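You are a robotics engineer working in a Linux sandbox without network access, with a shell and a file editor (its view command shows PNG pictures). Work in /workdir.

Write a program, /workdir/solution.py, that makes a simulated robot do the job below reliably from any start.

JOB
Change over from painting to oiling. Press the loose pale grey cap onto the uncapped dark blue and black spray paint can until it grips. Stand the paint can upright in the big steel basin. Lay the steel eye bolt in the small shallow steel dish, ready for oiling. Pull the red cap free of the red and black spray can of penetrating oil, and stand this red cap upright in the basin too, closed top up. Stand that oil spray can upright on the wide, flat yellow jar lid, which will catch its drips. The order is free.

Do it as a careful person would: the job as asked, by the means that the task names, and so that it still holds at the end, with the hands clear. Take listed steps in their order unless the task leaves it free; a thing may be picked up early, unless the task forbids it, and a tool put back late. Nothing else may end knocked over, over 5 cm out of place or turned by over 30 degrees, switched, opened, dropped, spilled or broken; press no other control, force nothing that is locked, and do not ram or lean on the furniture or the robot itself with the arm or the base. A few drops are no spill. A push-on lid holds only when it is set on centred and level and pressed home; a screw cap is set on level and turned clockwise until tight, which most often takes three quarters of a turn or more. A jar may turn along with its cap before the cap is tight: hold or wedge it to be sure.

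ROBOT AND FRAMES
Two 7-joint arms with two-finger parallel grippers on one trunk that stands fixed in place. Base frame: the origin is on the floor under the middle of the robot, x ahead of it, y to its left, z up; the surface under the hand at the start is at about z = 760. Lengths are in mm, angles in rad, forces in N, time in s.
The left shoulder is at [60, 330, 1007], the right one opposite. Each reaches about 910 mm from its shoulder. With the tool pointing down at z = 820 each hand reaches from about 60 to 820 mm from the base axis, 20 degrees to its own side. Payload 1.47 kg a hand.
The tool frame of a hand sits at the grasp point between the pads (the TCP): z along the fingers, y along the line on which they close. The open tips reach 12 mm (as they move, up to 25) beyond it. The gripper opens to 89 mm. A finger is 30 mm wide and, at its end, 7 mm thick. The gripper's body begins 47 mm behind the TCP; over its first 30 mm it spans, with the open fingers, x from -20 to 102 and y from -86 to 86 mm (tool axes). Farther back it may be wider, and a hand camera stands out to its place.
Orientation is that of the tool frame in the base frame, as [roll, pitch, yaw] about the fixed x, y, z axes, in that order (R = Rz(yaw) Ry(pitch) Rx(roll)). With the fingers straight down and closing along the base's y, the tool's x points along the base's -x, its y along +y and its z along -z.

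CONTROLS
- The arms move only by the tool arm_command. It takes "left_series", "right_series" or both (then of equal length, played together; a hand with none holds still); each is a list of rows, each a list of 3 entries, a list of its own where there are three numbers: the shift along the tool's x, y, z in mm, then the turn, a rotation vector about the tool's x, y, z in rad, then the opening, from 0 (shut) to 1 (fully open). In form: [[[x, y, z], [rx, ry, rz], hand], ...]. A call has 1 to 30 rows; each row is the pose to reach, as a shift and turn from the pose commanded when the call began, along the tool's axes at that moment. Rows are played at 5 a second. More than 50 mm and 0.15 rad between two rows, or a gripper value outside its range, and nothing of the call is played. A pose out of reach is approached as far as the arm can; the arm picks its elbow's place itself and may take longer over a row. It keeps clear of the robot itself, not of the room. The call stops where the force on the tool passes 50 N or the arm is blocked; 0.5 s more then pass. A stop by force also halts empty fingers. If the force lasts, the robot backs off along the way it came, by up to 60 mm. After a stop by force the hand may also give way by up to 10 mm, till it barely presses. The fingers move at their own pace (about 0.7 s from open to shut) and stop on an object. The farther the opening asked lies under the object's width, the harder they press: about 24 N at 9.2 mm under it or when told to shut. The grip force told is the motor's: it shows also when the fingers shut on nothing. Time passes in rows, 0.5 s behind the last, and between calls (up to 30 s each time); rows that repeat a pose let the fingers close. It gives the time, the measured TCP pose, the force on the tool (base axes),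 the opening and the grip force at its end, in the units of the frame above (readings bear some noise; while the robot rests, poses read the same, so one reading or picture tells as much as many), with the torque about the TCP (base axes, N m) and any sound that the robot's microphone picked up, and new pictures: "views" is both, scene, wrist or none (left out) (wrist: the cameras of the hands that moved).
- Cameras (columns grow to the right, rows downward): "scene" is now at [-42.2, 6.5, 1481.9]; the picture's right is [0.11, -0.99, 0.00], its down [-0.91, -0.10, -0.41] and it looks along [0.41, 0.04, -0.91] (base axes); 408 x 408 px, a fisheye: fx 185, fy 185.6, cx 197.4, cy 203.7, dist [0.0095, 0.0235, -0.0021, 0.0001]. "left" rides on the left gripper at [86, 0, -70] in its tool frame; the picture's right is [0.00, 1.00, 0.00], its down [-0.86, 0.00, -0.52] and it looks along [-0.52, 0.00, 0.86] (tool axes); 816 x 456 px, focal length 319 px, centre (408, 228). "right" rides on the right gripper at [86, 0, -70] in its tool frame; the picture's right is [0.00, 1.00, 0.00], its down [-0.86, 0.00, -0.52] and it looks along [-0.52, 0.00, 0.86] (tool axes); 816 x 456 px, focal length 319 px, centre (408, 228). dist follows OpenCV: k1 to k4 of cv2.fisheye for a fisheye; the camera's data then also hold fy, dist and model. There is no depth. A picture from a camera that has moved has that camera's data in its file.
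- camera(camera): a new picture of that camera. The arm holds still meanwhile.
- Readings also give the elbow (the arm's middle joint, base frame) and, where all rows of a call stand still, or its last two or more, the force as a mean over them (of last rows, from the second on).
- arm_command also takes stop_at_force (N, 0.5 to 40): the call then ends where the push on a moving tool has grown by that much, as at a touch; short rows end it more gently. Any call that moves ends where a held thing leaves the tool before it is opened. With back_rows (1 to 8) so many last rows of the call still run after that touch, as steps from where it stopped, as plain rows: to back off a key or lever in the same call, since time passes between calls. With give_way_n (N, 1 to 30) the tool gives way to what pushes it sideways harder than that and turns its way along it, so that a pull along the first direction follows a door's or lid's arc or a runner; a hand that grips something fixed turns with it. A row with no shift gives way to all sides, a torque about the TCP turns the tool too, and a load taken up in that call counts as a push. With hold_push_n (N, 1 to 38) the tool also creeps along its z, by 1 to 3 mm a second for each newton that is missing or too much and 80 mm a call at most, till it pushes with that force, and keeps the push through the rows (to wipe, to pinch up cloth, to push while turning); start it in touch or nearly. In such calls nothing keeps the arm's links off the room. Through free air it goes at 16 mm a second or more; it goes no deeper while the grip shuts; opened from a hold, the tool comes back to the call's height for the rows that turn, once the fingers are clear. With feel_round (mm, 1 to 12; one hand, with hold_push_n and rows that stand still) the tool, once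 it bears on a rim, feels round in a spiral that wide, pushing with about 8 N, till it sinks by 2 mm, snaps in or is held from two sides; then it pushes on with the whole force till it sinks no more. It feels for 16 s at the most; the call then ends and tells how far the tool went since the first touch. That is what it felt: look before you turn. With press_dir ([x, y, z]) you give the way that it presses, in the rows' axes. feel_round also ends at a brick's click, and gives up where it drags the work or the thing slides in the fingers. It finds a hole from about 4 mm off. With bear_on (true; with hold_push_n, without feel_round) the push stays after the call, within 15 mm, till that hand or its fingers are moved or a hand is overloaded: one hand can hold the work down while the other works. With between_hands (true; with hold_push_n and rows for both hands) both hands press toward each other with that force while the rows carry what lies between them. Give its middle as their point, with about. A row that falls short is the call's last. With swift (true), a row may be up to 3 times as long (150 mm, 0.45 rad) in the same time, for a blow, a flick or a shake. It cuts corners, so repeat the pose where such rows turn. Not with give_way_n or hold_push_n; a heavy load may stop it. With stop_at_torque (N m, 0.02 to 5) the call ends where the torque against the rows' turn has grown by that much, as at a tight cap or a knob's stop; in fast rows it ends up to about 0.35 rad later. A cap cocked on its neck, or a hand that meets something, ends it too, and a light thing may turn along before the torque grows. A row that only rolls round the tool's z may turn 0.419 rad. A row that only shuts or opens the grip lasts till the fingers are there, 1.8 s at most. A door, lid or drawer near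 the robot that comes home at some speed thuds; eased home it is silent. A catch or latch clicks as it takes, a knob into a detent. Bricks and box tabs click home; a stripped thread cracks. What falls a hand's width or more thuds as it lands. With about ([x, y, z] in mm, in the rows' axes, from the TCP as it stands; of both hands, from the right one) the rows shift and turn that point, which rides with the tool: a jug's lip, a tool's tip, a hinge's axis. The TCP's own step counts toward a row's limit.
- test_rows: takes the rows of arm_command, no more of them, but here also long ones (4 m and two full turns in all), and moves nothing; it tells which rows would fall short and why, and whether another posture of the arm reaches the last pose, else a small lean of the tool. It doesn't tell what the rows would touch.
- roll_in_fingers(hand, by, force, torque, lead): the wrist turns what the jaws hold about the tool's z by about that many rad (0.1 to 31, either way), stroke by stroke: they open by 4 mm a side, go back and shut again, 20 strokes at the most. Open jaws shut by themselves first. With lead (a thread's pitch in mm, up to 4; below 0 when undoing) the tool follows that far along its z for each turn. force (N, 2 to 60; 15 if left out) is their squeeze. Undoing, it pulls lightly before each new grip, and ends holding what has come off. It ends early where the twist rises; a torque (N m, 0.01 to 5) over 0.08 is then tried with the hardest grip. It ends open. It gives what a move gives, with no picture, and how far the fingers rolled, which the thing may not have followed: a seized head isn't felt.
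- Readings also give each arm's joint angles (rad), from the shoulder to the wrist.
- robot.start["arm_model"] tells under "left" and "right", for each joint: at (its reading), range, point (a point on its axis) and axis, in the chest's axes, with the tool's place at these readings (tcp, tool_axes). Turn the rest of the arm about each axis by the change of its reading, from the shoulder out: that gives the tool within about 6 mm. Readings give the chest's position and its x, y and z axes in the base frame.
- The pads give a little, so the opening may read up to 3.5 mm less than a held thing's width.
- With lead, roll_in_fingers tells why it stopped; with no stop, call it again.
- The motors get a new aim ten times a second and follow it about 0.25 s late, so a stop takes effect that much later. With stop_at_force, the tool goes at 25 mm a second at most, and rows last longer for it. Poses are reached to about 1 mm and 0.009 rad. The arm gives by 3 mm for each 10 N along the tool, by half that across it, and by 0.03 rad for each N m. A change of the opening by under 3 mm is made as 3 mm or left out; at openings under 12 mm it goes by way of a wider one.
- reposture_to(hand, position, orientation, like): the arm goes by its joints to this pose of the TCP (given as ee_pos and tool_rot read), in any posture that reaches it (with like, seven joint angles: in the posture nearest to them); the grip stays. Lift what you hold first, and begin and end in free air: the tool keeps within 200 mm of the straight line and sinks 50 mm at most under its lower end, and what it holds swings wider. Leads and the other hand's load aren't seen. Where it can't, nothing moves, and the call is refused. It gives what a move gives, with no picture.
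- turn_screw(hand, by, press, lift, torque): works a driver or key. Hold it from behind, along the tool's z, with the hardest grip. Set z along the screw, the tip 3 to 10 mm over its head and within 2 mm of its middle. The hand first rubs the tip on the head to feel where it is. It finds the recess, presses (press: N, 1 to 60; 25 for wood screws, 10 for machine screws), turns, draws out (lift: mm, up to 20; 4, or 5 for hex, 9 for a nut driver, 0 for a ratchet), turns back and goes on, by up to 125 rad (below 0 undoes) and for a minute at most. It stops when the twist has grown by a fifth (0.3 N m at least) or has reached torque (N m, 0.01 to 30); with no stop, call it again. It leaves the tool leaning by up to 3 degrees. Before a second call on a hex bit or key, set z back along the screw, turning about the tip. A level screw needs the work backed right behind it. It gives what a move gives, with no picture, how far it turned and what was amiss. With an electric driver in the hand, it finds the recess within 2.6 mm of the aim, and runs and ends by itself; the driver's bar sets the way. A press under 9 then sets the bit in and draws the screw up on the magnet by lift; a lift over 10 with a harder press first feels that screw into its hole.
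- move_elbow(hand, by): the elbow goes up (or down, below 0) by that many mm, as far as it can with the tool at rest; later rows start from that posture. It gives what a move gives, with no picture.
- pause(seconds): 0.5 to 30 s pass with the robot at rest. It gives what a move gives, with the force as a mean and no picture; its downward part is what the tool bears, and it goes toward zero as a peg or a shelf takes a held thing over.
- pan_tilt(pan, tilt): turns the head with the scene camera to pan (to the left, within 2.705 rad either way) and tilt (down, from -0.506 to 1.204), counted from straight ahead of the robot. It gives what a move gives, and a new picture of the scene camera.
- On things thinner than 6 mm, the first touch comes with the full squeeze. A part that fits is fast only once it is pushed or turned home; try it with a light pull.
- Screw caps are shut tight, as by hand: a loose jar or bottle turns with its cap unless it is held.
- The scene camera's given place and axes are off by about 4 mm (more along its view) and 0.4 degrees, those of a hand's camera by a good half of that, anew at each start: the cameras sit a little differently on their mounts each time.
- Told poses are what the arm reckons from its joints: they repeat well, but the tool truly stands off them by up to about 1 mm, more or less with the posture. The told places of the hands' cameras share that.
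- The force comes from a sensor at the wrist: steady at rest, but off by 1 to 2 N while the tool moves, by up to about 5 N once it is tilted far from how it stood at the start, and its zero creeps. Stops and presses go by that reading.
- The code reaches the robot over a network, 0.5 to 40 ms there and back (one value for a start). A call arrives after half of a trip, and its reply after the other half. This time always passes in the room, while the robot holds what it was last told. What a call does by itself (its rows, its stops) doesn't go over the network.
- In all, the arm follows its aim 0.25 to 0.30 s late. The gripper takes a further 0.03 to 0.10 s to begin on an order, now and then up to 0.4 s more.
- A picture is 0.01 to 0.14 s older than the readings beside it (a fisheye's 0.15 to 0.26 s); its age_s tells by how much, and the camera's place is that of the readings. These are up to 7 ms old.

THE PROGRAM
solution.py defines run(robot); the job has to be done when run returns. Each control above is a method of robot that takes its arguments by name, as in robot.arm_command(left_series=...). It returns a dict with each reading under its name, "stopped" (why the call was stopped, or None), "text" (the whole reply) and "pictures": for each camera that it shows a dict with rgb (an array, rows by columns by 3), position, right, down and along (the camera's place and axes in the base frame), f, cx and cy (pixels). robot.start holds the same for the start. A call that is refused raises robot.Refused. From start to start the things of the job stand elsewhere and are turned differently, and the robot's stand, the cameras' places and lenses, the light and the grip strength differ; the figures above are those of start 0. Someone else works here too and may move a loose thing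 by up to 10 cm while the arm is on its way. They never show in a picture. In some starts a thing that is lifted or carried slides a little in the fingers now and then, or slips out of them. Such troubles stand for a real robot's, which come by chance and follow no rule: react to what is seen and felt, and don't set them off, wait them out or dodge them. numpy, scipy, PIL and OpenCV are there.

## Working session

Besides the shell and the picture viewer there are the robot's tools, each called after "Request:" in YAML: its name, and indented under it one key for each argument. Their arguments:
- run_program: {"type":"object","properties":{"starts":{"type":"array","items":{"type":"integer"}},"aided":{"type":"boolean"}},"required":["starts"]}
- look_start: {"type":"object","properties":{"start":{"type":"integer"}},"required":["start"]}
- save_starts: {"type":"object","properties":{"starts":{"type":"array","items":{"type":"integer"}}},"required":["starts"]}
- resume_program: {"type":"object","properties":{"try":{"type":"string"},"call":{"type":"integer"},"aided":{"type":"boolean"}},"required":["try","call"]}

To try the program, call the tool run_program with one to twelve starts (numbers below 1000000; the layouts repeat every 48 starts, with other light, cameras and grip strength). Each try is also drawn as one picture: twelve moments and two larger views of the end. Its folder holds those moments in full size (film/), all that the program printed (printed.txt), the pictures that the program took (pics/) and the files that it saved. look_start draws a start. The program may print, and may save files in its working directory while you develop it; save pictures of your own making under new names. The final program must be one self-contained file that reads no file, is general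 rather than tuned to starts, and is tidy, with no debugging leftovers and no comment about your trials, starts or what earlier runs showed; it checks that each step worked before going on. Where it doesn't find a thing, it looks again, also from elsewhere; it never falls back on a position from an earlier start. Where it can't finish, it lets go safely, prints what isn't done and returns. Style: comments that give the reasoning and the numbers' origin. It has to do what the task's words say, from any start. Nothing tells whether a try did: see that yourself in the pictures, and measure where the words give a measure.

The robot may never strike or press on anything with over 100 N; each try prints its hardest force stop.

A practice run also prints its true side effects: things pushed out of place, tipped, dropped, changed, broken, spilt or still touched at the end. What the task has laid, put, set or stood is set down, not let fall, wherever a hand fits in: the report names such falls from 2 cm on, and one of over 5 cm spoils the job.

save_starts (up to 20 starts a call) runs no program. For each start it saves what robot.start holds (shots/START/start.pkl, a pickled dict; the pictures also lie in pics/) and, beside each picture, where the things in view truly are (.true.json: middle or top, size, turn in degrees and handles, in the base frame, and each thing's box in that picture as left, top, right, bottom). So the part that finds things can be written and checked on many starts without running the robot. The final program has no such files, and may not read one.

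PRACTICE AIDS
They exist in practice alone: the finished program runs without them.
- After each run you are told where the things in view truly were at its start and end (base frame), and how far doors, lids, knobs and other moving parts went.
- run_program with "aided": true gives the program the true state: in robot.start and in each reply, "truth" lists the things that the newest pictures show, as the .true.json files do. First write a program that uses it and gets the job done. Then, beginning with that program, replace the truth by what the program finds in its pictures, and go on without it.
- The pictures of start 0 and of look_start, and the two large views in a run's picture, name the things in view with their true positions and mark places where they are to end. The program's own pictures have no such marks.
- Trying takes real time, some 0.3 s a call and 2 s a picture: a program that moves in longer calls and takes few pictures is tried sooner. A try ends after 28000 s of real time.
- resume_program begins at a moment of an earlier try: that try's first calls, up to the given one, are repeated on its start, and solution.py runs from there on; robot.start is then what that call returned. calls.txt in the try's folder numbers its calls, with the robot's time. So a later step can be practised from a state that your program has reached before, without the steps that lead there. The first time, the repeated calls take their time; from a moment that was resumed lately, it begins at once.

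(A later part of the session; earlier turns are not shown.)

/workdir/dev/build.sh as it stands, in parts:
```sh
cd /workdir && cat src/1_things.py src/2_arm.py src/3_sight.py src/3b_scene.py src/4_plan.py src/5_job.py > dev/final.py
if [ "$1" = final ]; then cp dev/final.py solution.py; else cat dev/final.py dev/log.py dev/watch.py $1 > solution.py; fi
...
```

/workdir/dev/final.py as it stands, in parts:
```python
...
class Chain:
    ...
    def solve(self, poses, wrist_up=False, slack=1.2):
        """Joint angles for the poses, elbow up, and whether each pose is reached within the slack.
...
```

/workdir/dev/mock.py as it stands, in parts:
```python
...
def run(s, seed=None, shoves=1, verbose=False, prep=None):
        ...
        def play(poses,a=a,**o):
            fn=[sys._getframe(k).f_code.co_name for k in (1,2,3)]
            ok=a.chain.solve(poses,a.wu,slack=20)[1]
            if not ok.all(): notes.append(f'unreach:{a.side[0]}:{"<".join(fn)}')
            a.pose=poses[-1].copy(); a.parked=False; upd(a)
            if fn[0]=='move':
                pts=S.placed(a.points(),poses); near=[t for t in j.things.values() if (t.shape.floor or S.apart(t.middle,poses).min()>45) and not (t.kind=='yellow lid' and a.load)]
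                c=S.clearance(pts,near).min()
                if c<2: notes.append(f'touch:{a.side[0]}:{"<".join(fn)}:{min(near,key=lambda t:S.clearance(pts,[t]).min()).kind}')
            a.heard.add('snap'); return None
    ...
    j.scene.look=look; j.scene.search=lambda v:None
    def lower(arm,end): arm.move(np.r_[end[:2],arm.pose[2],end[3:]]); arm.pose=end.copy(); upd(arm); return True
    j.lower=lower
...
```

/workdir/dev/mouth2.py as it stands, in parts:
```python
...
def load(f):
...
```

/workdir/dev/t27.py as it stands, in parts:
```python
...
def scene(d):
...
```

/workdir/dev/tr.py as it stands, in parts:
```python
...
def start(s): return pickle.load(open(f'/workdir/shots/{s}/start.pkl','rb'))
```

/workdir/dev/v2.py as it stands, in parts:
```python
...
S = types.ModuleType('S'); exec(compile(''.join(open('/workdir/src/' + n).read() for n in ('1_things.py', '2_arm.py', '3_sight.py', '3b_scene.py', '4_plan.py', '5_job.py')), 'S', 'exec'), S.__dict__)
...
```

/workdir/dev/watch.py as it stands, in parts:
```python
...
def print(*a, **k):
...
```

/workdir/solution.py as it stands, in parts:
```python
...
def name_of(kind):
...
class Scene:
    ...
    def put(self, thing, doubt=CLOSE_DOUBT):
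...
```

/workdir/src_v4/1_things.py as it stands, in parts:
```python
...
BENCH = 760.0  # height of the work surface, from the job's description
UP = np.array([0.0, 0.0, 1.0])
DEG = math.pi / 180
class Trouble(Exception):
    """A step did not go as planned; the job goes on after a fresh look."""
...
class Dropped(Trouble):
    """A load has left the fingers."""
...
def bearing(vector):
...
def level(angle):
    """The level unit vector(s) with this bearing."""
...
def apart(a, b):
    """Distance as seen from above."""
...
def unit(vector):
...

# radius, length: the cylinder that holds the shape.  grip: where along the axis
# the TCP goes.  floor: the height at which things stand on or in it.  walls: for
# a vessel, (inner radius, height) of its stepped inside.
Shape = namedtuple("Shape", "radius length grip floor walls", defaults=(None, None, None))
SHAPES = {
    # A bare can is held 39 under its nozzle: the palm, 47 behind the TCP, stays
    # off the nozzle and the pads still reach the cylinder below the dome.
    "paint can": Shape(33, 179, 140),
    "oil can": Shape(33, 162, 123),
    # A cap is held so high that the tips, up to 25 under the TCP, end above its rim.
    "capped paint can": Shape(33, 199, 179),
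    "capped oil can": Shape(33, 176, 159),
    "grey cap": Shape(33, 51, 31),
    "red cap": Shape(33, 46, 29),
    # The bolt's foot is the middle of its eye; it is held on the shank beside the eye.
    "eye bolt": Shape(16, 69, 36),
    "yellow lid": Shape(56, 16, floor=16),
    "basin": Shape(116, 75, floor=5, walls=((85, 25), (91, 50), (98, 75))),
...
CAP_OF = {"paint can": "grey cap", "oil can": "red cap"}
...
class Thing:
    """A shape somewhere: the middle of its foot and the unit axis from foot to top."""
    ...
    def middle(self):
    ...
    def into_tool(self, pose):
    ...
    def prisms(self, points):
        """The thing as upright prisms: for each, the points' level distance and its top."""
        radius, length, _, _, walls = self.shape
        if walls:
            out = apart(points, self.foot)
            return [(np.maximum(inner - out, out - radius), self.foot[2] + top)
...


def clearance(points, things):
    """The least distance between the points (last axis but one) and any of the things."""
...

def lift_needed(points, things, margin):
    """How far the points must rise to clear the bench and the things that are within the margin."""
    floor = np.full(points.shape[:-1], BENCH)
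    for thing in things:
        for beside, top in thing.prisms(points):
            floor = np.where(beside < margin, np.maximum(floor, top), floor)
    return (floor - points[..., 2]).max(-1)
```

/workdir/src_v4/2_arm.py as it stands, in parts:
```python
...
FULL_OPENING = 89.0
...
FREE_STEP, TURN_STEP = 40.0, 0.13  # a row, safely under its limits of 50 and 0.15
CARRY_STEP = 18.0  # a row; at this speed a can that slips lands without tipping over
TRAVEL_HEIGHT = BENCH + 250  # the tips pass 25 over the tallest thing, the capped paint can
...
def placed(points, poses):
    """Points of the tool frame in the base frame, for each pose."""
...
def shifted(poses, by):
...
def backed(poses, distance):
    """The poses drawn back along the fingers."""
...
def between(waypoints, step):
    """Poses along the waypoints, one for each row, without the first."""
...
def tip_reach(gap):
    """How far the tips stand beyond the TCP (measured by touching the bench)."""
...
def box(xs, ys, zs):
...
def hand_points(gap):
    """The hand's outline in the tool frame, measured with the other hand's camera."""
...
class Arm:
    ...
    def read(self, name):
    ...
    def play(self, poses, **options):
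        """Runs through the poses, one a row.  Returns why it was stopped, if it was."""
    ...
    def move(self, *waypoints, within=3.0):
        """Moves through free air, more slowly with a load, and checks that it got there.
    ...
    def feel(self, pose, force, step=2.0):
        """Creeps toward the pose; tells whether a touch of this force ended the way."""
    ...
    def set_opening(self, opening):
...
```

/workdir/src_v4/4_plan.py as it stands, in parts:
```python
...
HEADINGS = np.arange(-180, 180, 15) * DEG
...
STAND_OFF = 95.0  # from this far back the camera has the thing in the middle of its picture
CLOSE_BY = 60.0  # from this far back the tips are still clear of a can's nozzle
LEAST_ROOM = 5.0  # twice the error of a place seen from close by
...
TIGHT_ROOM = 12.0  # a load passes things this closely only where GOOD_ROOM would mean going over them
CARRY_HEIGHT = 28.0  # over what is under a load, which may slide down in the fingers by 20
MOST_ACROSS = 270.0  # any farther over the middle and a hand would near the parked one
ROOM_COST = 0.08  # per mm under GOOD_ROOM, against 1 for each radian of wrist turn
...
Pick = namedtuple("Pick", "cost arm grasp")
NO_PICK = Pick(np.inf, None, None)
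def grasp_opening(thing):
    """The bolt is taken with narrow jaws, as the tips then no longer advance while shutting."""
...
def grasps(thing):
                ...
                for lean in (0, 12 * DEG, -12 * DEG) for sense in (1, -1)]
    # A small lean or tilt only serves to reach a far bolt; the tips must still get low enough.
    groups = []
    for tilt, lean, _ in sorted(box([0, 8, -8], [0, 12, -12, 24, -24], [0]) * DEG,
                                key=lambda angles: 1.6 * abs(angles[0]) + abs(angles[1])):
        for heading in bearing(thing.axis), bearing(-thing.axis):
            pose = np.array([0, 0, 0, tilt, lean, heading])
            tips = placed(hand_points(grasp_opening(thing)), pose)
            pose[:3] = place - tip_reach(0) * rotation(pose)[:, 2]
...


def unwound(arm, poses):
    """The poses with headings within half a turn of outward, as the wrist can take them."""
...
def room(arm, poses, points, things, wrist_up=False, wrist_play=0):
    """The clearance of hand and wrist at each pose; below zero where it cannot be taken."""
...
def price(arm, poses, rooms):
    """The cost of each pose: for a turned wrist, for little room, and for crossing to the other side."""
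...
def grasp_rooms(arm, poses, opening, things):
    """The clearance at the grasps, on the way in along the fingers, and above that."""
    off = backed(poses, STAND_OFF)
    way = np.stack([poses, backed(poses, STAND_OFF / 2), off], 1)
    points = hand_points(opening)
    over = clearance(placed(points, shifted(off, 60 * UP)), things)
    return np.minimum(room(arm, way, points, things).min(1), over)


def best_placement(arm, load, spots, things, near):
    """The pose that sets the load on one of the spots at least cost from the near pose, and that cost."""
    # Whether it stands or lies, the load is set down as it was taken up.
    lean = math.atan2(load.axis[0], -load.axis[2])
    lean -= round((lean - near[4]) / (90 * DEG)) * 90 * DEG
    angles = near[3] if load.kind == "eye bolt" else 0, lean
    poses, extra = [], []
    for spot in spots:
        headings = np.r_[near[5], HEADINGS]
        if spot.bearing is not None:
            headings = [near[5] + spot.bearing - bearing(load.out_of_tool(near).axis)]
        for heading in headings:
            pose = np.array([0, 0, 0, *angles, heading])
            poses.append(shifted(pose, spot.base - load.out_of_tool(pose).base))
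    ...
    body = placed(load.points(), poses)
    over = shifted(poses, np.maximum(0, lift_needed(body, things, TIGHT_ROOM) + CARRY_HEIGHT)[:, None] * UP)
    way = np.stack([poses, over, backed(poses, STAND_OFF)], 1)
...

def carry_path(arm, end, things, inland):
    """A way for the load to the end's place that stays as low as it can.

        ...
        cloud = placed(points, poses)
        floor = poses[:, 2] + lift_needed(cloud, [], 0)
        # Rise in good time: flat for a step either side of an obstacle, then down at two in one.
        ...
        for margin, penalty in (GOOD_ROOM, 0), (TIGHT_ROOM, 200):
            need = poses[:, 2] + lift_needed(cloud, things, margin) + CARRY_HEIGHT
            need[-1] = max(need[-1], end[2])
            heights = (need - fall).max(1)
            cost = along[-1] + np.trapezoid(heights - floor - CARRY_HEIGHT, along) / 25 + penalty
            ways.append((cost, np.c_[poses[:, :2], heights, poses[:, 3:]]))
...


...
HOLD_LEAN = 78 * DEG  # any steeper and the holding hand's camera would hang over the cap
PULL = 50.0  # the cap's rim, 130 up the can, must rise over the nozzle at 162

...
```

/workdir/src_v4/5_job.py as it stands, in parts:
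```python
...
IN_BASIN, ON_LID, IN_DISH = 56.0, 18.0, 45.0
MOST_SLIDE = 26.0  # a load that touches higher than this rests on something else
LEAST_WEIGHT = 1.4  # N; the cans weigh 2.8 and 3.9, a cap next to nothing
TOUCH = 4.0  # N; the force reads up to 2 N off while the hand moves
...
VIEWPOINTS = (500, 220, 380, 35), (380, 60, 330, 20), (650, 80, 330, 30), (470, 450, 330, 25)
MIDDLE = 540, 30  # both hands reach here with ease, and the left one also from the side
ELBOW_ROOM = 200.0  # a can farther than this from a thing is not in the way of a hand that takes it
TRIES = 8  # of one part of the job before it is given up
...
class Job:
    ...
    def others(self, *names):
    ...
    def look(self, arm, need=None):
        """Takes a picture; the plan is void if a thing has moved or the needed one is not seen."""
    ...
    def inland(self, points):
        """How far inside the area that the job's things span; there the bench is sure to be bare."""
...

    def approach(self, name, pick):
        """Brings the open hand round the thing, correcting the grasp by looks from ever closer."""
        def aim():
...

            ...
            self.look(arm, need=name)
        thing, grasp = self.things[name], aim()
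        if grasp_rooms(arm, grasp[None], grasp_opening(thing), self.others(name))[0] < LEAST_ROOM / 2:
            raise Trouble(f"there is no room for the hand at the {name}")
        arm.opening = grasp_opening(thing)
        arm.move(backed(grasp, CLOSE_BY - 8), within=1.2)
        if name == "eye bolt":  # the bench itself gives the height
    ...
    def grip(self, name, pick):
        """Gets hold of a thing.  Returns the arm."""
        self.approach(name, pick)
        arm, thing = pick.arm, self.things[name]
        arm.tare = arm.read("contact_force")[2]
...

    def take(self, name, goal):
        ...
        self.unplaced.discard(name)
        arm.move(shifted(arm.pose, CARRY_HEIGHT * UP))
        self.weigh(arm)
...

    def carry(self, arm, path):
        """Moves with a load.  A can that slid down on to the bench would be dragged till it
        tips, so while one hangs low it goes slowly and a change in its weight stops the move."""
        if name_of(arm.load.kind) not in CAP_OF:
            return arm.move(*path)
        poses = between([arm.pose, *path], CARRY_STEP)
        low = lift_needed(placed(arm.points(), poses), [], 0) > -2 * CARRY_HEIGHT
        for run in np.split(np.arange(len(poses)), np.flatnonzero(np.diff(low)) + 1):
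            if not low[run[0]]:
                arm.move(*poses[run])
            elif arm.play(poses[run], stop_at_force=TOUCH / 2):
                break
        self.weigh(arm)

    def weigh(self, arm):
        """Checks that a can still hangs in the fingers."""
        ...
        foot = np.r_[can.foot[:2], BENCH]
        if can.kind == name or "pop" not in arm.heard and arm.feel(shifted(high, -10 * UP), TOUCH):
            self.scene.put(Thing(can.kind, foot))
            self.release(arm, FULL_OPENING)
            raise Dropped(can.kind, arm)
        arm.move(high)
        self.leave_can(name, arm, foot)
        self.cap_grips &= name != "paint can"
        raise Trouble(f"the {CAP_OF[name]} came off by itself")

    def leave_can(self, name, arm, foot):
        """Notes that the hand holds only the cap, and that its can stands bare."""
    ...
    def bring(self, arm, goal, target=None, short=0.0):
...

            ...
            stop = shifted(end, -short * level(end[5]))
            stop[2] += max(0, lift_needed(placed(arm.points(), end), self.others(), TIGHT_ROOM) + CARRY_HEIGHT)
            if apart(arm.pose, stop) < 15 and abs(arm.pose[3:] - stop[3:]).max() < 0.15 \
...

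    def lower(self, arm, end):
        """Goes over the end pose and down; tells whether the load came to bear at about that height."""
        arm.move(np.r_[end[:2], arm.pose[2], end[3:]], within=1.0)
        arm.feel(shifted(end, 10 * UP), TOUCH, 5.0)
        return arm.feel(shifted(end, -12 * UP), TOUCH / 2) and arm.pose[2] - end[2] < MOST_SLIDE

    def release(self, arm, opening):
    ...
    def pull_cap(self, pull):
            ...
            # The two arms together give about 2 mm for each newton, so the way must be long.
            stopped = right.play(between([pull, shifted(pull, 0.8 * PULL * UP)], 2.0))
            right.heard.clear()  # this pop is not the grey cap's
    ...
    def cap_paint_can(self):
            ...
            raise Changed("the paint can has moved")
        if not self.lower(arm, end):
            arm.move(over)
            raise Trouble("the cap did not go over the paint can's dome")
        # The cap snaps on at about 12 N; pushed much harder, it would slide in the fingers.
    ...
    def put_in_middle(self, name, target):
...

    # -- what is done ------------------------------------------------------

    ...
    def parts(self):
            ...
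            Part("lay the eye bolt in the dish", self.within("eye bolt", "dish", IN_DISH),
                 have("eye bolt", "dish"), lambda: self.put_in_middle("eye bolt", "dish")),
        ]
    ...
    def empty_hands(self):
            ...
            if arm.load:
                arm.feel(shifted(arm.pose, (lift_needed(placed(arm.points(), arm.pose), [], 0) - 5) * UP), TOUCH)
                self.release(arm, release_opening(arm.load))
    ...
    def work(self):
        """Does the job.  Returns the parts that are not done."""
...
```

```bash
cd /workdir && cp -r src src_v5 && python - <<'EOF'
import re
def sub(path, old, new, count=1):
    s=open(path).read()
    assert s.count(old)>=1, (path, old)
    assert count!=1 or s.count(old)==1, (path, old, s.count(old))
    open(path,'w').write(s.replace(old,new))

T='src/1_things.py'
sub(T,'''# radius, length: the cylinder that holds the shape.  grip: where along the axis
# the TCP goes.  floor: the height at which things stand on or in it.  walls: for
# a vessel, (inner radius, height) of its stepped inside.
Shape = namedtuple("Shape", "radius length grip floor walls", defaults=(None, None, None))
SHAPES = {
    # A bare can is held 39 under its nozzle: the palm, 47 behind the TCP, stays
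    # off the nozzle and the pads still reach the cylinder below the dome.
    "paint can": Shape(33, 179, 140),
    "oil can": Shape(33, 162, 123),
    # A cap is held so high that the tips, up to 25 under the TCP, end above its rim.
    "capped paint can": Shape(33, 199, 179),
    "capped oil can": Shape(33, 176, 159),
    "grey cap": Shape(33, 51, 31),
    "red cap": Shape(33, 46, 29),
    # The bolt's foot is the middle of its eye; it is held on the shank beside the eye.
    "eye bolt": Shape(16, 69, 36),
''','''MOST_SLIDE = 42.0  # a thing that slides down by this much is out of the fingers

# radius, length: the cylinder that holds the shape.  grip: where along the axis the
# TCP goes.  carry: how high it is carried over the bench.  floor: the height at which
# things stand on or in it.  walls: for a vessel, (inner radius, height) of its stepped inside.
Shape = namedtuple("Shape", "radius length grip carry floor walls", defaults=(None,) * 4)
SHAPES = {
    # A bare can is held 39 under its nozzle: the palm, 47 behind the TCP, stays off the
    # nozzle and the pads still reach the cylinder below the dome.  Cans are carried so
    # low that the pads are still on the cylinder should one slide down on to the bench.
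    "paint can": Shape(33, 179, 140, 15),
    "oil can": Shape(33, 162, 123, 15),
    # A cap is held so high that the tips, up to 25 under the TCP, end above its rim.
    "capped paint can": Shape(33, 199, 179, 20),
    "capped oil can": Shape(33, 176, 159, 20),
    # A cap alone is too light for a slide to be felt, so it must clear things however it hangs.
    "grey cap": Shape(33, 51, 31, MOST_SLIDE),
    "red cap": Shape(33, 46, 29, MOST_SLIDE),
    # The bolt's foot is the middle of its eye; it is held on the shank beside the eye.
    "eye bolt": Shape(16, 69, 36, 15),
''')
sub(T,'''def lift_needed(points, things, margin):
    """How far the points must rise to clear the bench and the things that are within the margin."""
    floor = np.full(points.shape[:-1], BENCH)
    for thing in things:
        for beside, top in thing.prisms(points):
            floor = np.where(beside < margin, np.maximum(floor, top), floor)
''','''def lift_needed(points, things=(), margin=0, spare=0):
    """How far the points must rise to clear the bench, and by the spare the things within the margin."""
    floor = np.full(points.shape[:-1], BENCH)
    for thing in things:
        for beside, top in thing.prisms(points):
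            floor = np.where(beside < margin, np.maximum(floor, top + spare), floor)
''')

A='src/2_arm.py'
sub(A,"CARRY_STEP = 18.0  # a row; at this speed a can that slips lands without tipping over","CARRY_STEP = 18.0  # a row; at this speed a thing that slips is not flung")

P='src/4_plan.py'
sub(P,'''CARRY_HEIGHT = 28.0  # over what is under a load, which may slide down in the fingers by 20
''','')
sub(P,'''    # A small lean or tilt only serves to reach a far bolt; the tips must still get low enough.
    groups = []
    for tilt, lean, _ in sorted(box([0, 8, -8], [0, 12, -12, 24, -24], [0]) * DEG,
                                key=lambda angles: 1.6 * abs(angles[0]) + abs(angles[1])):
        for heading in bearing(thing.axis), bearing(-thing.axis):
            pose = np.array([0, 0, 0, tilt, lean, heading])
''','''    # A small lean only serves to reach a far bolt; the tips must still get under its middle.
    groups = []
    for lean in 0, 12, -12, 24, -24:
        for heading in bearing(thing.axis), bearing(-thing.axis):
            pose = np.array([0, 0, 0, 0, lean * DEG, heading])
''')
sub(P,'''    """The clearance at the grasps, on the way in along the fingers, and above that."""
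    off = backed(poses, STAND_OFF)
    way = np.stack([poses, backed(poses, STAND_OFF / 2), off], 1)
    points = hand_points(opening)
    over = clearance(placed(points, shifted(off, 60 * UP)), things)
    return np.minimum(room(arm, way, points, things).min(1), over)
''','''    """The clearance at the grasps, on the way in along the fingers, and above that.

    As long as it still looks, the hand is wide open.
    """
    near = np.stack([poses, backed(poses, CLOSE_BY / 2)], 1)
    far = np.stack([backed(poses, CLOSE_BY), backed(poses, STAND_OFF)], 1)
    wide = hand_points(FULL_OPENING)
    return np.min([room(arm, near, hand_points(opening), things).min(1), room(arm, far, wide, things).min(1),
                   clearance(placed(wide, shifted(far[:, 1], 60 * UP)), things)], 0)


def carry_lift(load, points, things, margin):
    """How far the points must rise for the load to be carried there.

    Things get 8 more than the bench, so a load that has slid nearly on to the bench still clears them.
    """
    return lift_needed(points, things, margin, spare=8) + load.shape.carry
''')
sub(P,'''    angles = near[3] if load.kind == "eye bolt" else 0, lean
''','')
sub(P,"pose = np.array([0, 0, 0, *angles, heading])","pose = np.array([0, 0, 0, 0, lean, heading])")
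sub(P,"np.maximum(0, lift_needed(body, things, TIGHT_ROOM) + CARRY_HEIGHT)[:, None] * UP)","np.maximum(0, carry_lift(load, body, things, TIGHT_ROOM))[:, None] * UP)")
sub(P,"floor = poses[:, 2] + lift_needed(cloud, [], 0)","lowest = poses[:, 2] + carry_lift(arm.load, cloud, [], 0)")
sub(P,"need = poses[:, 2] + lift_needed(cloud, things, margin) + CARRY_HEIGHT","need = poses[:, 2] + carry_lift(arm.load, cloud, things, margin)")
sub(P,"np.trapezoid(heights - floor - CARRY_HEIGHT, along)","np.trapezoid(heights - lowest, along)")
sub(P,'''def carry_path(arm''','''def raking_poses(bolt):
    """Poses at which the shut fingers have their lowest edge in the bolt's eye, just under its middle."""
    poses = np.array([[0, 0, 0, 0, lean * DEG, heading] for lean in (45, 55, 35) for heading in HEADINGS])
    return shifted(poses, bolt.foot - UP - placed(box([-15], [0], [tip_reach(0)]), poses)[:, 0])


def best_raking(arms, bolt, things, inland):
    """The hand's pose and the stroke that draw the bolt to where it has most room and is in easy reach."""
    strokes = np.vstack([length * level(HEADINGS[::2]) for length in (40, 80)])
    spaces = clearance(bolt.points() + np.linspace(0, strokes, 5)[:, :, None], things)
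    ends = bolt.middle + strokes
    gains = np.minimum(spaces[-1], 100) - apart(ends, MIDDLE) / 4
    free = (spaces[1:].min(0) > np.minimum(spaces[0], LEAST_ROOM)) & (inland(ends) > min(20, inland(bolt.middle)))
    for stroke in strokes[free][np.argsort(-gains[free])]:
        best = NO_PICK
        for arm in arms:
            poses = unwound(arm, raking_poses(bolt))
            rooms = np.min([grasp_rooms(arm, shifted(poses, part * stroke), 0, things) for part in (0, 0.5, 1)], 0)
            # Drawn backward, the slanting fingers hold the eye down as they pull.
            costs = price(arm, poses, rooms) + level(poses[:, 5]) @ unit(stroke) + abs(poses[:, 4] - 45 * DEG)
            if costs.min() < best.cost:
                best = Pick(costs.min(), arm, lambda seen, index=np.argmin(costs): raking_poses(seen)[index])
        if best.arm:
            return best, stroke
    return NO_PICK, None


def carry_path(arm''')
sub(P,'''MOST_ACROSS = 270.0''','''MIDDLE = 540, 30  # both hands reach here with ease, and the left one also from the side
MOST_ACROSS = 270.0''')

J='src/5_job.py'
sub(J,"MIDDLE = 540, 30  # both hands reach here with ease, and the left one also from the side\n","")
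sub(J,"MOST_SLIDE = 26.0  # a load that touches higher than this rests on something else\n","")
sub(J,'''    def approach(self, name, pick):
        """Brings the open hand round the thing, correcting the grasp by looks from ever closer."""''','''    def approach(self, name, pick, opening=FULL_OPENING):
        """Brings the hand to the thing with that opening, correcting its aim by looks from ever closer."""''')
sub(J,'''        thing, grasp = self.things[name], aim()
        if grasp_rooms(arm, grasp[None], grasp_opening(thing), self.others(name))[0] < LEAST_ROOM / 2:
            raise Trouble(f"there is no room for the hand at the {name}")
        arm.opening = grasp_opening(thing)
''','''        grasp = aim()
        if grasp_rooms(arm, grasp[None], opening, self.others(name))[0] < LEAST_ROOM / 2:
            raise Trouble(f"there is no room for the hand at the {name}")
        arm.opening = opening
''')
sub(J,'''        self.approach(name, pick)
        arm, thing = pick.arm, self.things[name]''','''        self.approach(name, pick, grasp_opening(self.things[name]))
        arm, thing = pick.arm, self.things[name]''')
sub(J,"arm.move(shifted(arm.pose, CARRY_HEIGHT * UP))","arm.move(shifted(arm.pose, arm.load.shape.carry * UP))")
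sub(J,'''        """Moves with a load.  A can that slid down on to the bench would be dragged till it
        tips, so while one hangs low it goes slowly and a change in its weight stops the move."""
        if name_of(arm.load.kind) not in CAP_OF:
            return arm.move(*path)
        poses = between([arm.pose, *path], CARRY_STEP)
        low = lift_needed(placed(arm.points(), poses), [], 0) > -2 * CARRY_HEIGHT
        for run in np.split(np.arange(len(poses)), np.flatnonzero(np.diff(low)) + 1):
            if not low[run[0]]:
                arm.move(*poses[run])
            elif arm.play(poses[run], stop_at_force=TOUCH / 2):
                break
        self.weigh(arm)
''','''        """Moves with a load.  A can that slid down on to something would be dragged till
        it tips, so it goes slowly and a change in its weight stops the move."""
        if name_of(arm.load.kind) not in CAP_OF:
            return arm.move(*path)
        arm.play(between([arm.pose, *path], CARRY_STEP), stop_at_force=TOUCH / 2)
        self.weigh(arm)
''')
sub(J,'''        if can.kind == name or "pop" not in arm.heard and arm.feel(shifted(high, -10 * UP), TOUCH):
            self.scene.put(Thing(can.kind, foot))
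            self.release(arm, FULL_OPENING)
            raise Dropped(can.kind, arm)
        arm.move(high)
        self.leave_can(name, arm, foot)
        self.cap_grips &= name != "paint can"
        raise Trouble(f"the {CAP_OF[name]} came off by itself")
''','''        if "pop" not in arm.heard and arm.feel(shifted(high, -10 * UP), TOUCH):
            can.foot[2] += lift_needed(can.points(), self.others(), LEAST_ROOM)
            if can.foot[2] > BENCH + 1:  # left on a rim or an edge it would topple, so it goes on as it hangs
                arm.load = can.into_tool(high)
                return arm.move(shifted(high, can.shape.carry * UP))
            self.scene.put(Thing(can.kind, foot))
            self.release(arm, FULL_OPENING)
            raise Dropped(can.kind, arm)
        arm.move(high)
        if can.kind != name and arm.weight < LEAST_WEIGHT:
            self.leave_can(name, arm, foot)
            self.cap_grips &= name != "paint can"
            raise Trouble(f"the {CAP_OF[name]} came off by itself")
''')
sub(J,"stop[2] += max(0, lift_needed(placed(arm.points(), end), self.others(), TIGHT_ROOM) + CARRY_HEIGHT)","stop[2] += max(0, carry_lift(arm.load, placed(arm.points(), end), self.others(), TIGHT_ROOM))")
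sub(J,'''    def lower(self, arm, end):
        """Goes over the end pose and down; tells whether the load came to bear at about that height."""''','''    def lower(self, arm, end, slide=MOST_SLIDE):
        """Goes over the end pose and down; tells whether the load came to bear there, allowing for a slide."""''')
sub(J,"and arm.pose[2] - end[2] < MOST_SLIDE","and arm.pose[2] - end[2] < slide")
sub(J,'''        if not self.lower(arm, end):
            arm.move(over)
            raise Trouble("the cap did''','''        if not self.lower(arm, end, slide=26):  # on the nozzle the rim would stop 31 too high
            arm.move(over)
            raise Trouble("the cap did''')
sub(J,'''    # -- what is done ---''','''    def lay_bolt_in_dish(self):
        try:
            self.put_in_middle("eye bolt", "dish")
        except OutOfReach:
            if any(arm.load for arm in self.arms):
                raise
            self.rake_bolt()

    def rake_bolt(self):
        """Draws the bolt by its eye out of a place where the fingers cannot get round it."""
        pick, stroke = best_raking(self.arms, self.things["eye bolt"], self.others("eye bolt"), self.inland)
        self.approach("eye bolt", pick, opening=0)
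        arm = pick.arm
        arm.feel(shifted(arm.pose, stroke), 2 * TOUCH, 5.0)
        arm.move(backed(arm.pose, STAND_OFF))
        arm.set_opening(FULL_OPENING)
        self.scene.put(Thing("eye bolt", self.things["eye bolt"].foot + stroke, -unit(stroke)))
        self.look(arm, need="eye bolt")

    # -- what is done ---''')
sub(J,'''lambda: self.put_in_middle("eye bolt", "dish")),''','''self.lay_bolt_in_dish),''')
sub(J,"lift_needed(placed(arm.points(), arm.pose), [], 0) - 5","lift_needed(placed(arm.points(), arm.pose)) - 5")
EOF
grep -n "CARRY_HEIGHT" src/*.py; sh dev/build.sh final; python dev/unused.py; awk 'length>120' solution.py; cd dev && time python mock.py 0 && time python mock.py 3 0 4
```

```text
(0, None, 0) ["CRASH ValueError('too many values to unpack (expected 5)') prisms<clearance<play<move"]
(1, None, 0) ["CRASH ValueError('too many values to unpack (expected 5)') prisms<clearance<play<move"]
(2, None, 0) ["CRASH ValueError('too many values to unpack (expected 5)') prisms<clearance<play<move"]
(3, None, 0) ["CRASH ValueError('too many values to unpack (expected 5)') prisms<clearance<play<move"]
(4, None, 0) ["CRASH ValueError('too many values to unpack (expected 5)') prisms<clearance<play<move"]
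(5, None, 0) ["CRASH ValueError('too many values to unpack (expected 5)') prisms<clearance<play<move"]
(6, None, 0) ["CRASH ValueError('too many values to unpack (expected 5)') prisms<clearance<play<move"]
(7, None, 0) ["CRASH ValueError('too many values to unpack (expected 5)') prisms<clearance<play<move"]
(8, None, 0) ["CRASH ValueError('too many values to unpack (expected 5)') prisms<clearance<play<move"]
(9, None, 0) ["CRASH ValueError('too many values to unpack (expected 5)') prisms<clearance<play<move"]
(10, None, 0) ["CRASH ValueError('too many values to unpack (expected 5)') prisms<clearance<play<move"]
bad 48 [(0, 48)]
(0, 0, 3) ["CRASH ValueError('too many values to unpack (expected 5)') prisms<clearance<play<move"]
(1, 0, 3) ["CRASH ValueError('too many values to unpack (expected 5)') prisms<clearance<play<move"]
(2, 0, 3) ["CRASH ValueError('too many values to unpack (expected 5)') prisms<clearance<play<move"]
(3, 0, 3) ["CRASH ValueError('too many values to unpack (expected 5)') prisms<clearance<play<move"]
(4, 0, 3) ["CRASH ValueError('too many values to unpack (expected 5)') prisms<clearance<play<move"]
(5, 0, 3) ["CRASH ValueError('too many values to unpack (expected 5)') prisms<clearance<play<move"]
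(6, 0, 3) ["CRASH ValueError('too many values to unpack (expected 5)') prisms<clearance<play<move"]
(7, 0, 3) ["CRASH ValueError('too many values to unpack (expected 5)') prisms<clearance<play<move"]
(8, 0, 3) ["CRASH ValueError('too many values to unpack (expected 5)') prisms<clearance<play<move"]
(9, 0, 3) ["CRASH ValueError('too many values to unpack (expected 5)') prisms<clearance<play<move"]
(10, 0, 3) ["CRASH ValueError('too many values to unpack (expected 5)') prisms<clearance<play<move"]
bad 192 [(0, 192)]
real	0m0.904s
user	0m1.313s
sys	0m0.118s

real	0m2.017s
user	0m3.670s
sys	0m0.113s
```

```bash
cd /workdir && python - <<'EOF'
p='src/1_things.py'; s=open(p).read()
s=s.replace("radius, length, _, _, walls = self.shape","radius, length, *_, walls = self.shape")
open(p,'w').write(s)
p='dev/mock.py'; s=open(p).read()
s=s.replace("def lower(arm,end): arm","def lower(arm,end,slide=0): arm")
s=s.replace("if fn[0]=='move':","if fn[0] in('move','carry'):")
open(p,'w').write(s)
EOF
sh dev/build.sh final; cd dev && time python mock.py 0 && time python mock.py 3 0 4
```

```text
bad 0 [(5, 31), (6, 17)]
7 unreach:r:move<park<begin (31, None, 0)
1   no way to carry the red cap (40, None, 0)
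Still running in the background as job /tmp/bash_jobs.1000/1f1008194bac (pid 10536).
real	2m21.379s
user	4m37.294s
sys	0m1.217s
```

```bash
cat /tmp/bash_jobs.1000/1f1008194bac/stdout; cd /workdir/dev; python - <<'EOF'
from mock import *
cp=S.carry_path
def dbg(arm,end,things,inland):
    try: return cp(arm,end,things,inland)
    except S.Trouble:
        print('FAIL',arm.side,arm.pose[:3],arm.pose[3:]/S.DEG,end[:3],end[3:]/S.DEG,arm.chain.solve(end,slack=15)[1],arm.chain.solve(arm.pose,slack=15)[1],file=sys.stderr)
        for t in things: print(t.kind,t.foot,file=sys.stderr)
        raise
S.carry_path=dbg
run(40,verbose=True)
EOF
```

```text
bad 0 [(5, 31), (6, 17)]
7 unreach:r:move<park<begin (31, None, 0)
1   no way to carry the red cap (40, None, 0)
bad 0 [(5, 21), (6, 52), (7, 62), (8, 44), (9, 13)]
28 unreach:r:move<park<begin (31, 3, 3)
4   no way to carry the red cap (40, 3, 3)
1 touch:l:move<uncap_oil_can<attempt:capped oil can (42, 2, 3)
Next: pull the red cap off the oil can
  no way to carry the red cap
Next: stand the red cap in the basin
Next: stand the oil can on the yellow lid
Next: set the grey cap on the paint can
Next: stand the paint can in the basin
Next: lay the eye bolt in the dish
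FAIL right [644. 130. 984.] [ 0. 30. 95.] [ 389.5  -246.23  844.64] [ 0. 30. 60.] [ True] [ True]
paint can [479. -43. 760.]
oil can [644. 130. 760.]
grey cap [300. -50. 760.]
basin [ 370. -280.  760.]
dish [406. 140. 760.]
yellow lid [480. 300. 760.]
eye bolt [270.61 165.03 764.  ]
```

```bash
cd /workdir/dev; python - <<'EOF'
from mock import *
cp=S.carry_path
def dbg(arm,end,things,inland):
    try: return cp(arm,end,things,inland)
    except S.Trouble:
        so=arm.chain.solve; n=[0]
        def s2(p,*a,**k):
            j,ok=so(p,*a,**k); n[0]+=1
            if n[0]<4: 
                for q,jj in list(zip(p[~ok],j[~ok]))[:3]: print(n[0],q[:3],q[3:]/S.DEG,jj,file=sys.stderr)
            return j,ok
        arm.chain.solve=s2
        try: cp(arm,end,things,inland)
        finally: arm.chain.solve=so; print(arm.chain.low,arm.chain.high,file=sys.stderr)
S.carry_path=dbg
run(40)
EOF
```

```text
1 [ 644.  130. 1001.] [ 0. 30. 95.] [ 0.46  0.9   0.17  0.8   0.35  1.27 -1.17]
2 [ 644.  130. 1001.] [ 0. 30. 95.] [ 0.46  0.9   0.17  0.8   0.35  1.27 -1.17]
3 [ 644.  130. 1001.] [ 0. 30. 95.] [ 0.46  0.9   0.17  0.8   0.35  1.27 -1.17]
[-2.93 -1.9  -2.93  0.8  -2.93 -1.54 -2.93] [2.93 1.94 2.93 3.04 2.93 2.99 2.93]
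```

```bash
cd /workdir && python - <<'EOF'
p='src/4_plan.py'; s=open(p).read()
s=s.replace("PULL = 50.0  # the cap's rim, 130 up the can, must rise over the nozzle at 162","PULL = 67.0  # the cap's rim, 130 up the can, must rise well over the nozzle at 162")
open(p,'w').write(s)
p='src/5_job.py'; s=open(p).read()
s=s.replace("0.8 * PULL * UP","0.6 * PULL * UP")
open(p,'w').write(s)
EOF
cat > dev/scenR.py <<'EOF'


def run(robot):
    if 'arm_model' not in robot.start:
        S = _pickle.load(open('/workdir/shots/5/start.pkl', 'rb'))
        for k in S:
            if k not in robot.start and k != 'pictures': robot.start[k] = S[k]
    j = Job(robot)
    j.cap_grips = True
    for a in j.arms: a.set_opening(FULL_OPENING)
    print(j.work())
EOF
sh dev/build.sh dev/scenR.py; cd dev; time python mock.py 0
```

```text
bad 0 [(5, 27), (6, 21)]
7 unreach:r:move<park<begin (31, None, 0)
1   no way to carry the red cap (40, None, 0)
real	2m23.153s
user	4m41.901s
sys	0m1.192s
```

Request:
resume_program:
  try: "048_start1053"
  call: 145
  aided: true

```text
start 1053: the program ran to its end; ended at 299 s after 60 calls; force stops 0; side effects: none; picture: runs/052_start1053/film.png
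truly, at the start (base frame, mm): spray can middle [673.0, -155.0, 849.0], turned 103.0 degrees; steel basin middle [520.0, -330.0, 797.0], turned -90.0 degrees; eye bolt middle [457.0, 210.0, 764.0], turned -34.0 degrees; steel parts dish middle [489.0, 402.0, 781.0], turned 176.0 degrees; penetrating oil can middle [610.0, 2.0, 841.0], turned 57.0 degrees; lid middle [610.0, 2.0, 913.0], turned 57.0 degrees; yellow jar lid middle [630.0, 250.0, 768.0], turned -90.0 degrees; lid middle [450.0, -100.0, 786.0], turned -90.0 degrees
truly, at the end (base frame, mm): spray can middle [555.0, -321.0, 853.0], turned 86.0 degrees; steel basin middle [520.0, -330.0, 797.0], turned -90.0 degrees; eye bolt middle [490.0, 402.0, 778.0], turned 15.0 degrees; steel parts dish middle [489.0, 402.0, 781.0], turned 176.0 degrees; penetrating oil can middle [633.0, 250.0, 857.0], turned 73.0 degrees; lid middle [482.0, -337.0, 787.0], turned -12.0 degrees; yellow jar lid middle [630.0, 250.0, 768.0], turned -90.0 degrees; lid middle [555.0, -321.0, 937.0], turned -122.0 degrees; parts case latch middle [557.0, 716.0, 810.0], turned to -0.0 degrees (shut 0.0, open 90.0)
truly, parts that move: parts case latch turns from 0 (shut) to 90 (open) degrees: -0 at the start, -0 to -0 on the way, -0 at the end; top middle drawer unit drawer slides from 0 (shut) to 455 (open) mm: 0 at the start, 0 to 0 on the way, 0 at the end; green motor shaft turns from 0 (shut) to 360 (open) degrees: -0 at the start, -0 to -0 on the way, -0 at the end; second middle drawer unit drawer slides from 0 (shut) to 455 (open) mm: 0 at the start, 0 to 0 on the way, 0 at the end; blue pliers handle turns from 0 (shut) to 32 (open) degrees: 0 at the start, 0 to 0 on the way, 0 at the end; red pliers handle turns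 from 0 (shut) to 32 (open) degrees: -0 at the start, -0 to -0 on the way, -0 at the end; top left drawer unit drawer slides from 0 (shut) to 455 (open) mm: 0 at the start, 0 to 0 on the way, 0 at the end; parts case lid turns from 0 (shut) to 115 (open) degrees: -0 at the start, -0 to -0 on the way, -0 at the end
Next: lay the eye bolt in the dish
Next: lay the eye bolt in the dish
[]
```

```bash
cd /workdir && sed -n '/Next/,$p' runs/052_start1053/log.txt | cut -c1-200 | head -50; python dev/mp.py runs/052_start1053 160 260 4 1
```

```text
14 ## Next: lay the eye bolt in the dish
15 t239.4 r arm_co 1 move<park<travel<approach [ 499.8 -220.4 1140.4] [-0. 30.  0.] F [-0.2  0.1 -0.4] gap 88.8 0.0 -  
16 t241.6 r repost 0 reposture<park<travel<approach<rake_bolt [ 420.8 -519.3 1140.4] [-0. 30.  0.] F [-0.4  0.2 -0.6] gap 88.8 0.1 -  
17 t243.7 l arm_co 7 move<travel<approach<rake_bolt [ 405.   279.8 1004.2] [ 0. 45. 15.] F [1.6 0.3 0.9] gap 88.8 0.1 -  
18 t243.7 l camera 0 look<_wlook<look<approach<rake_bolt [ 405.   279.8 1004.2] [ 0. 45. 15.] F [1.6 0.3 0.9] gap 88.8 0.1 -  
18 V005 cpu0.2 dish=0.44/1.0 yello=0.64/0.8 oil c=0.50/0.9 eye b=0.53/1.0 | ERR dish:1 yellow lid:0 oil can:3 eye bolt:1 
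19 t246.9 l arm_co 4 move<approach<rake_bolt<lay_bolt_in_dish [404.7 279.  857.5] [-0. 45. 15.] F [1.7 0.2 0.3] gap 88.8 0.0 -  
20 t246.9 l camera 0 look<_wlook<look<approach<rake_bolt [404.7 279.  857.5] [-0. 45. 15.] F [1.7 0.2 0.3] gap 88.8 0.0 -  
20 V006 cpu0.2 dish=0.50/1.0 yello=0.60/0.7 eye b=0.51/1.0 | ERR dish:2 yellow lid:0 eye bolt:2 
21 t247.9 l arm_co 1 move<approach<rake_bolt<lay_bolt_in_dish [428.9 286.1 833.1] [-0. 45. 15.] F [2.2 0.2 0.7] gap 88.8 0.0 -  
22 t247.9 l camera 0 look<_wlook<look<approach<rake_bolt [428.9 286.1 833.1] [-0. 45. 15.] F [2.2 0.2 0.7] gap 88.8 0.0 -  
22 V007 cpu0.2 dish=0.50/1.0 yello=0.60/0.7 oil c=0.42/0.2 eye b=0.59/1.0 | ERR dish:2 yellow lid:0 eye bolt:1 
23 t249.4 l arm_co 1 move<approach<rake_bolt<lay_bolt_in_dish [433.7 288.  827.5] [-0. 45. 15.] F [ 1.6 -0.1  0.4] gap 0.0 19.6 -  
24 t251.9 l arm_co 10 feel<approach<rake_bolt<lay_bolt_in_dish [468.9 297.  798.7] [-0. 45. 15.] F [1.8 0.2 1.1] gap 0.0 20.0 -  
25 t254.1 l arm_co 7 feel<approach<rake_bolt<lay_bolt_in_dish [469.8 296.8 788.6] [-0. 45. 15.] F [1.8 0.1 0.8] gap 0.0 19.3 -  stopped in row 7 (left hand): the force on the tool changed by as much a
26 t254.8 l arm_co 1 move<approach<rake_bolt<lay_bolt_in_dish [469.1 297.1 789.4] [-0. 45. 15.] F [1.8 0.1 0.7] gap 0.0 19.3 -  
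27 t258.8 l arm_co 17 feel<rake_bolt<lay_bolt_in_dish<attempt [428.9 227.7 789.9] [-0. 45. 15.] F [1.8 0.5 1.1] gap 0.0 19.7 -  
28 t260.1 l arm_co 3 move<rake_bolt<lay_bolt_in_dish<attempt [364.  210.5 856.8] [ 0. 45. 15.] F [ 2.1 -0.1  0.4] gap 0.0 19.8 -  
29 t261.4 l arm_co 1 set_opening<rake_bolt<lay_bolt_in_dish<attempt [364.2 210.6 856.7] [-0. 45. 15.] F [1.9 0.1 0.5] gap 88.3 0.0 -  
30 t261.4 l camera 0 look<_wlook<look<rake_bolt<lay_bolt_in_dish [364.2 210.6 856.7] [-0. 45. 15.] F [1.9 0.1 0.5] gap 88.3 0.0 -  
30 V008 cpu0.1 dish=0.42/0.7 yello=0.61/0.4 eye b=0.49/1.0 | ERR dish:2 yellow lid:0 eye bolt:1 
30 ## Next: lay the eye bolt in the dish
31 t264.7 l arm_co 12 move<travel<approach<grip [466.5 248.4 997.3] [-0. -0. 29.] F [ 0.5 -0.4  0.2] gap 88.3 0.1 -  
32 t264.7 l camera 0 look<_wlook<look<approach<grip [466.5 248.4 997.3] [-0. -0. 29.] F [ 0.5 -0.4  0.2] gap 88.3 0.1 -  
32 V009 cpu0.2 basin=0.60/0.3 dish=0.59/0.5 yello=0.53/0.3 red c=0.53/0.3 eye b=0.57/1.0 | ERR dish:2 eye bolt:1 
33 t266.2 l arm_co 3 move<approach<grip<take [464.6 249.  880.7] [ 0. -0. 29.] F [ 0.6 -0.3  0.1] gap 88.3 0.1 -  
34 t266.2 l camera 0 look<_wlook<look<approach<grip [464.6 249.  880.7] [ 0. -0. 29.] F [ 0.6 -0.3  0.1] gap 88.3 0.1 -  
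34 V010 cpu0.1 dish=0.58/0.4 eye b=0.52/1.0 | ERR dish:2 eye bolt:1 
35 t267.3 l arm_co 1 move<approach<grip<take [464.4 248.3 845.8] [ 0. -0. 29.] F [ 0.3 -0.1  0.3] gap 88.3 0.0 -  
36 t267.3 l camera 0 look<_wlook<look<approach<grip [464.4 248.3 845.8] [ 0. -0. 29.] F [ 0.3 -0.1  0.3] gap 88.3 0.0 -  
36 V011 cpu0.1 dish=0.59/0.3 eye b=0.64/1.0 | ERR dish:2 eye bolt:1 
37 t268.6 l arm_co 1 move<approach<grip<take [463.  247.9 838. ] [ 0. -0. 29.] F [ 0.5 -0.3  0. ] gap 25.9 0.1 -  
38 t269.4 l arm_co 1 move<approach<grip<take [464.1 246.9 838. ] [ 0. -0. 29.] F [ 0.2 -0.4  0. ] gap 25.9 0.0 -  
39 t271.7 l arm_co 9 feel<approach<grip<take [465.  247.3 793.4] [ 0. -0. 29.] F [ 0.6  0.  -0.2] gap 25.9 0.1 -  
40 t273.5 l arm_co 7 feel<approach<grip<take [464.9 247.3 785.4] [ 0. -0. 29.] F [0.5 0.1 0. ] gap 25.9 0.0 -  stopped in row 6 (left hand): the force on the tool changed by as much as was asked; the 
41 t274.2 l arm_co 1 move<approach<grip<take [464.9 247.  786.4] [ 0. -0. 29.] F [0.4 0.1 0.2] gap 25.9 0.0 -  
42 t275.2 l arm_co 1 set_opening<grip<take<transfer [464.9 247.  786.3] [ 0. -0. 29.] F [ 0.2  0.  -0.1] gap 7.7 24.1 -  
43 t275.9 l arm_co 1 move<take<transfer<put_in_middle [463.9 246.8 801.2] [ 0. -0. 29.] F [ 0.4 -0.4 -0.3] gap 7.7 24.1 eye bolt  
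44 t279.6 l arm_co 15 move<carry<bring<set_down [498.6 403.4 850.4] [-0. -0. 15.] F [ 0.4 -0.1 -0.3] gap 7.7 23.5 eye bolt  
45 t279.6 l camera 0 look<_wlook<bring<set_down<transfer [498.6 403.4 850.4] [-0. -0. 15.] F [ 0.4 -0.1 -0.3] gap 7.7 23.5 eye bolt  
45 V012 cpu0.1 dish=0.55/0.8 yello=0.57/0.4 | ERR dish:0 yellow lid:0 LOAD [-1.2 -0.  -0.1] tilt 90.1 
46 t280.5 l arm_co 1 move<lower<set_down<transfer [498.5 404.5 851.2] [-0. -0. 15.] F [ 0.5 -0.1 -0.7] gap 7.7 23.6 eye bolt  
47 t282.8 l arm_co 9 feel<lower<set_down<transfer [498.5 403.6 809.2] [-0. -0. 15.] F [ 0.5 -0.1 -0.4] gap 7.7 23.8 eye bolt  
48 t284.6 l arm_co 11 feel<lower<set_down<transfer [498.9 403.9 800.3] [-0. -0. 15.] F [0.6 0.  0.4] gap 7.7 24.3 eye bolt  stopped in row 6 (left hand): the force on the tool changed by as much as wa
49 t284.6 l camera 0 look<_wlook<set_down<transfer<put_in_middle [498.9 403.9 800.3] [-0. -0. 15.] F [0.6 0.  0.4] gap 7.7 24.3 eye bolt  
49 V013 cpu0.1 dish=0.63/0.6 | ERR dish:1 LOAD [-1.   0.5 -0. ] tilt 90.1 
50 t285.7 l arm_co 1 set_opening<release<let_go<set_down [498.9 403.8 800.3] [-0. -0. 15.] F [ 0.4 -0.2  0.1] gap 21.6 0.0 -  
51 t286.8 l arm_co 3 move<release<let_go<set_down [497.3 404.4 894.5] [-0. -0. 15.] F [ 0.5 -0.2 -0.3] gap 21.6 0.0 -  
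52 t286.8 l camera 0 look<_wlook<look<let_go<set_down [497.3 404.4 894.5] [-0. -0. 15.] F [ 0.5 -0.2 -0.3] gap 21.6 0.0 -  
52 V014 cpu0.1 dish=0.50/0.8 yello=0.61/0.5 eye b=0.50/1.0 | ERR dish:2 yellow lid:0 eye bolt:0 Traceback (most recent call last):
  File "/workdir/dev/mp.py", line 12, in <module>
    cv2.imwrite('/workdir/dev/m.png',np.vstack([np.hstack(ims[i:i+cols]) for i in range(0,len(ims),cols)]))
                                     ~~~~~~~~~^^^^^^^^^^^^^^^^^^^^^^^^^^^^^^^^^^^^^^^^^^^^^^^^^^^^^^^^^^^^
    return _nx.concatenate(arrs, 0, dtype=dtype, casting=casting)
           ~~~~~~~~~~~~~~~^^^^^^^^^^^^^^^^^^^^^^^^^^^^^^^^^^^^^^^
ValueError: need at least one array to concatenate
```

View /workdir/dev/m.png

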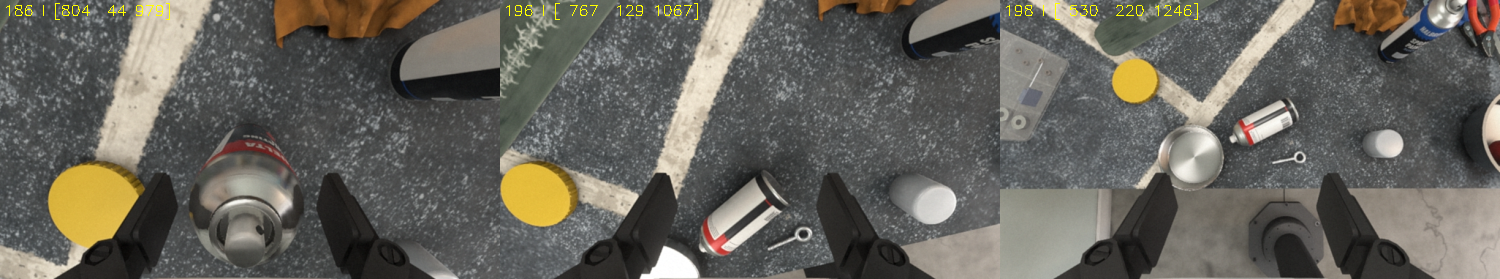

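```bash
cd /workdir/dev; cat > cpdbg.py <<'EOF'
from mock import *
cp=S.carry_path
def dbg(arm,end,things,inland):
    try: return cp(arm,end,things,inland)
    except S.Trouble:
        so=arm.chain.solve; n=[0]
        print('from',arm.pose[:3],arm.pose[3:]/S.DEG,'to',end[:3],end[3:]/S.DEG,file=sys.stderr)
        def s2(p,*a,**k):
            j,ok=so(p,*a,**k); n[0]+=1
            if n[0]<4: 
                for i in np.flatnonzero(~ok)[:3]: print(n[0],i,p[i,:3],p[i,3:]/S.DEG,j[i],file=sys.stderr)
            return j,ok
        arm.chain.solve=s2
        try: cp(arm,end,things,inland)
        finally: arm.chain.solve=so
S.carry_path=dbg
run(int(sys.argv[1]),verbose=True)
EOF
python cpdbg.py 40
```

```text
Next: pull the red cap off the oil can
  no way to carry the red cap
Next: stand the red cap in the basin
Next: stand the oil can on the yellow lid
Next: set the grey cap on the paint can
Next: stand the paint can in the basin
Next: lay the eye bolt in the dish
from [ 644.  130. 1001.] [ 0. 30. 95.] to [ 389.5  -246.23  844.64] [ 0. 30. 60.]
1 0 [ 644.  130. 1001.] [ 0. 30. 95.] [ 0.46  0.9   0.17  0.8   0.35  1.27 -1.17]
2 0 [ 644.  130. 1001.] [ 0. 30. 95.] [ 0.46  0.9   0.17  0.8   0.35  1.27 -1.17]
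3 0 [ 644.  130. 1001.] [ 0. 30. 95.] [ 0.46  0.9   0.17  0.8   0.35  1.27 -1.17]
```

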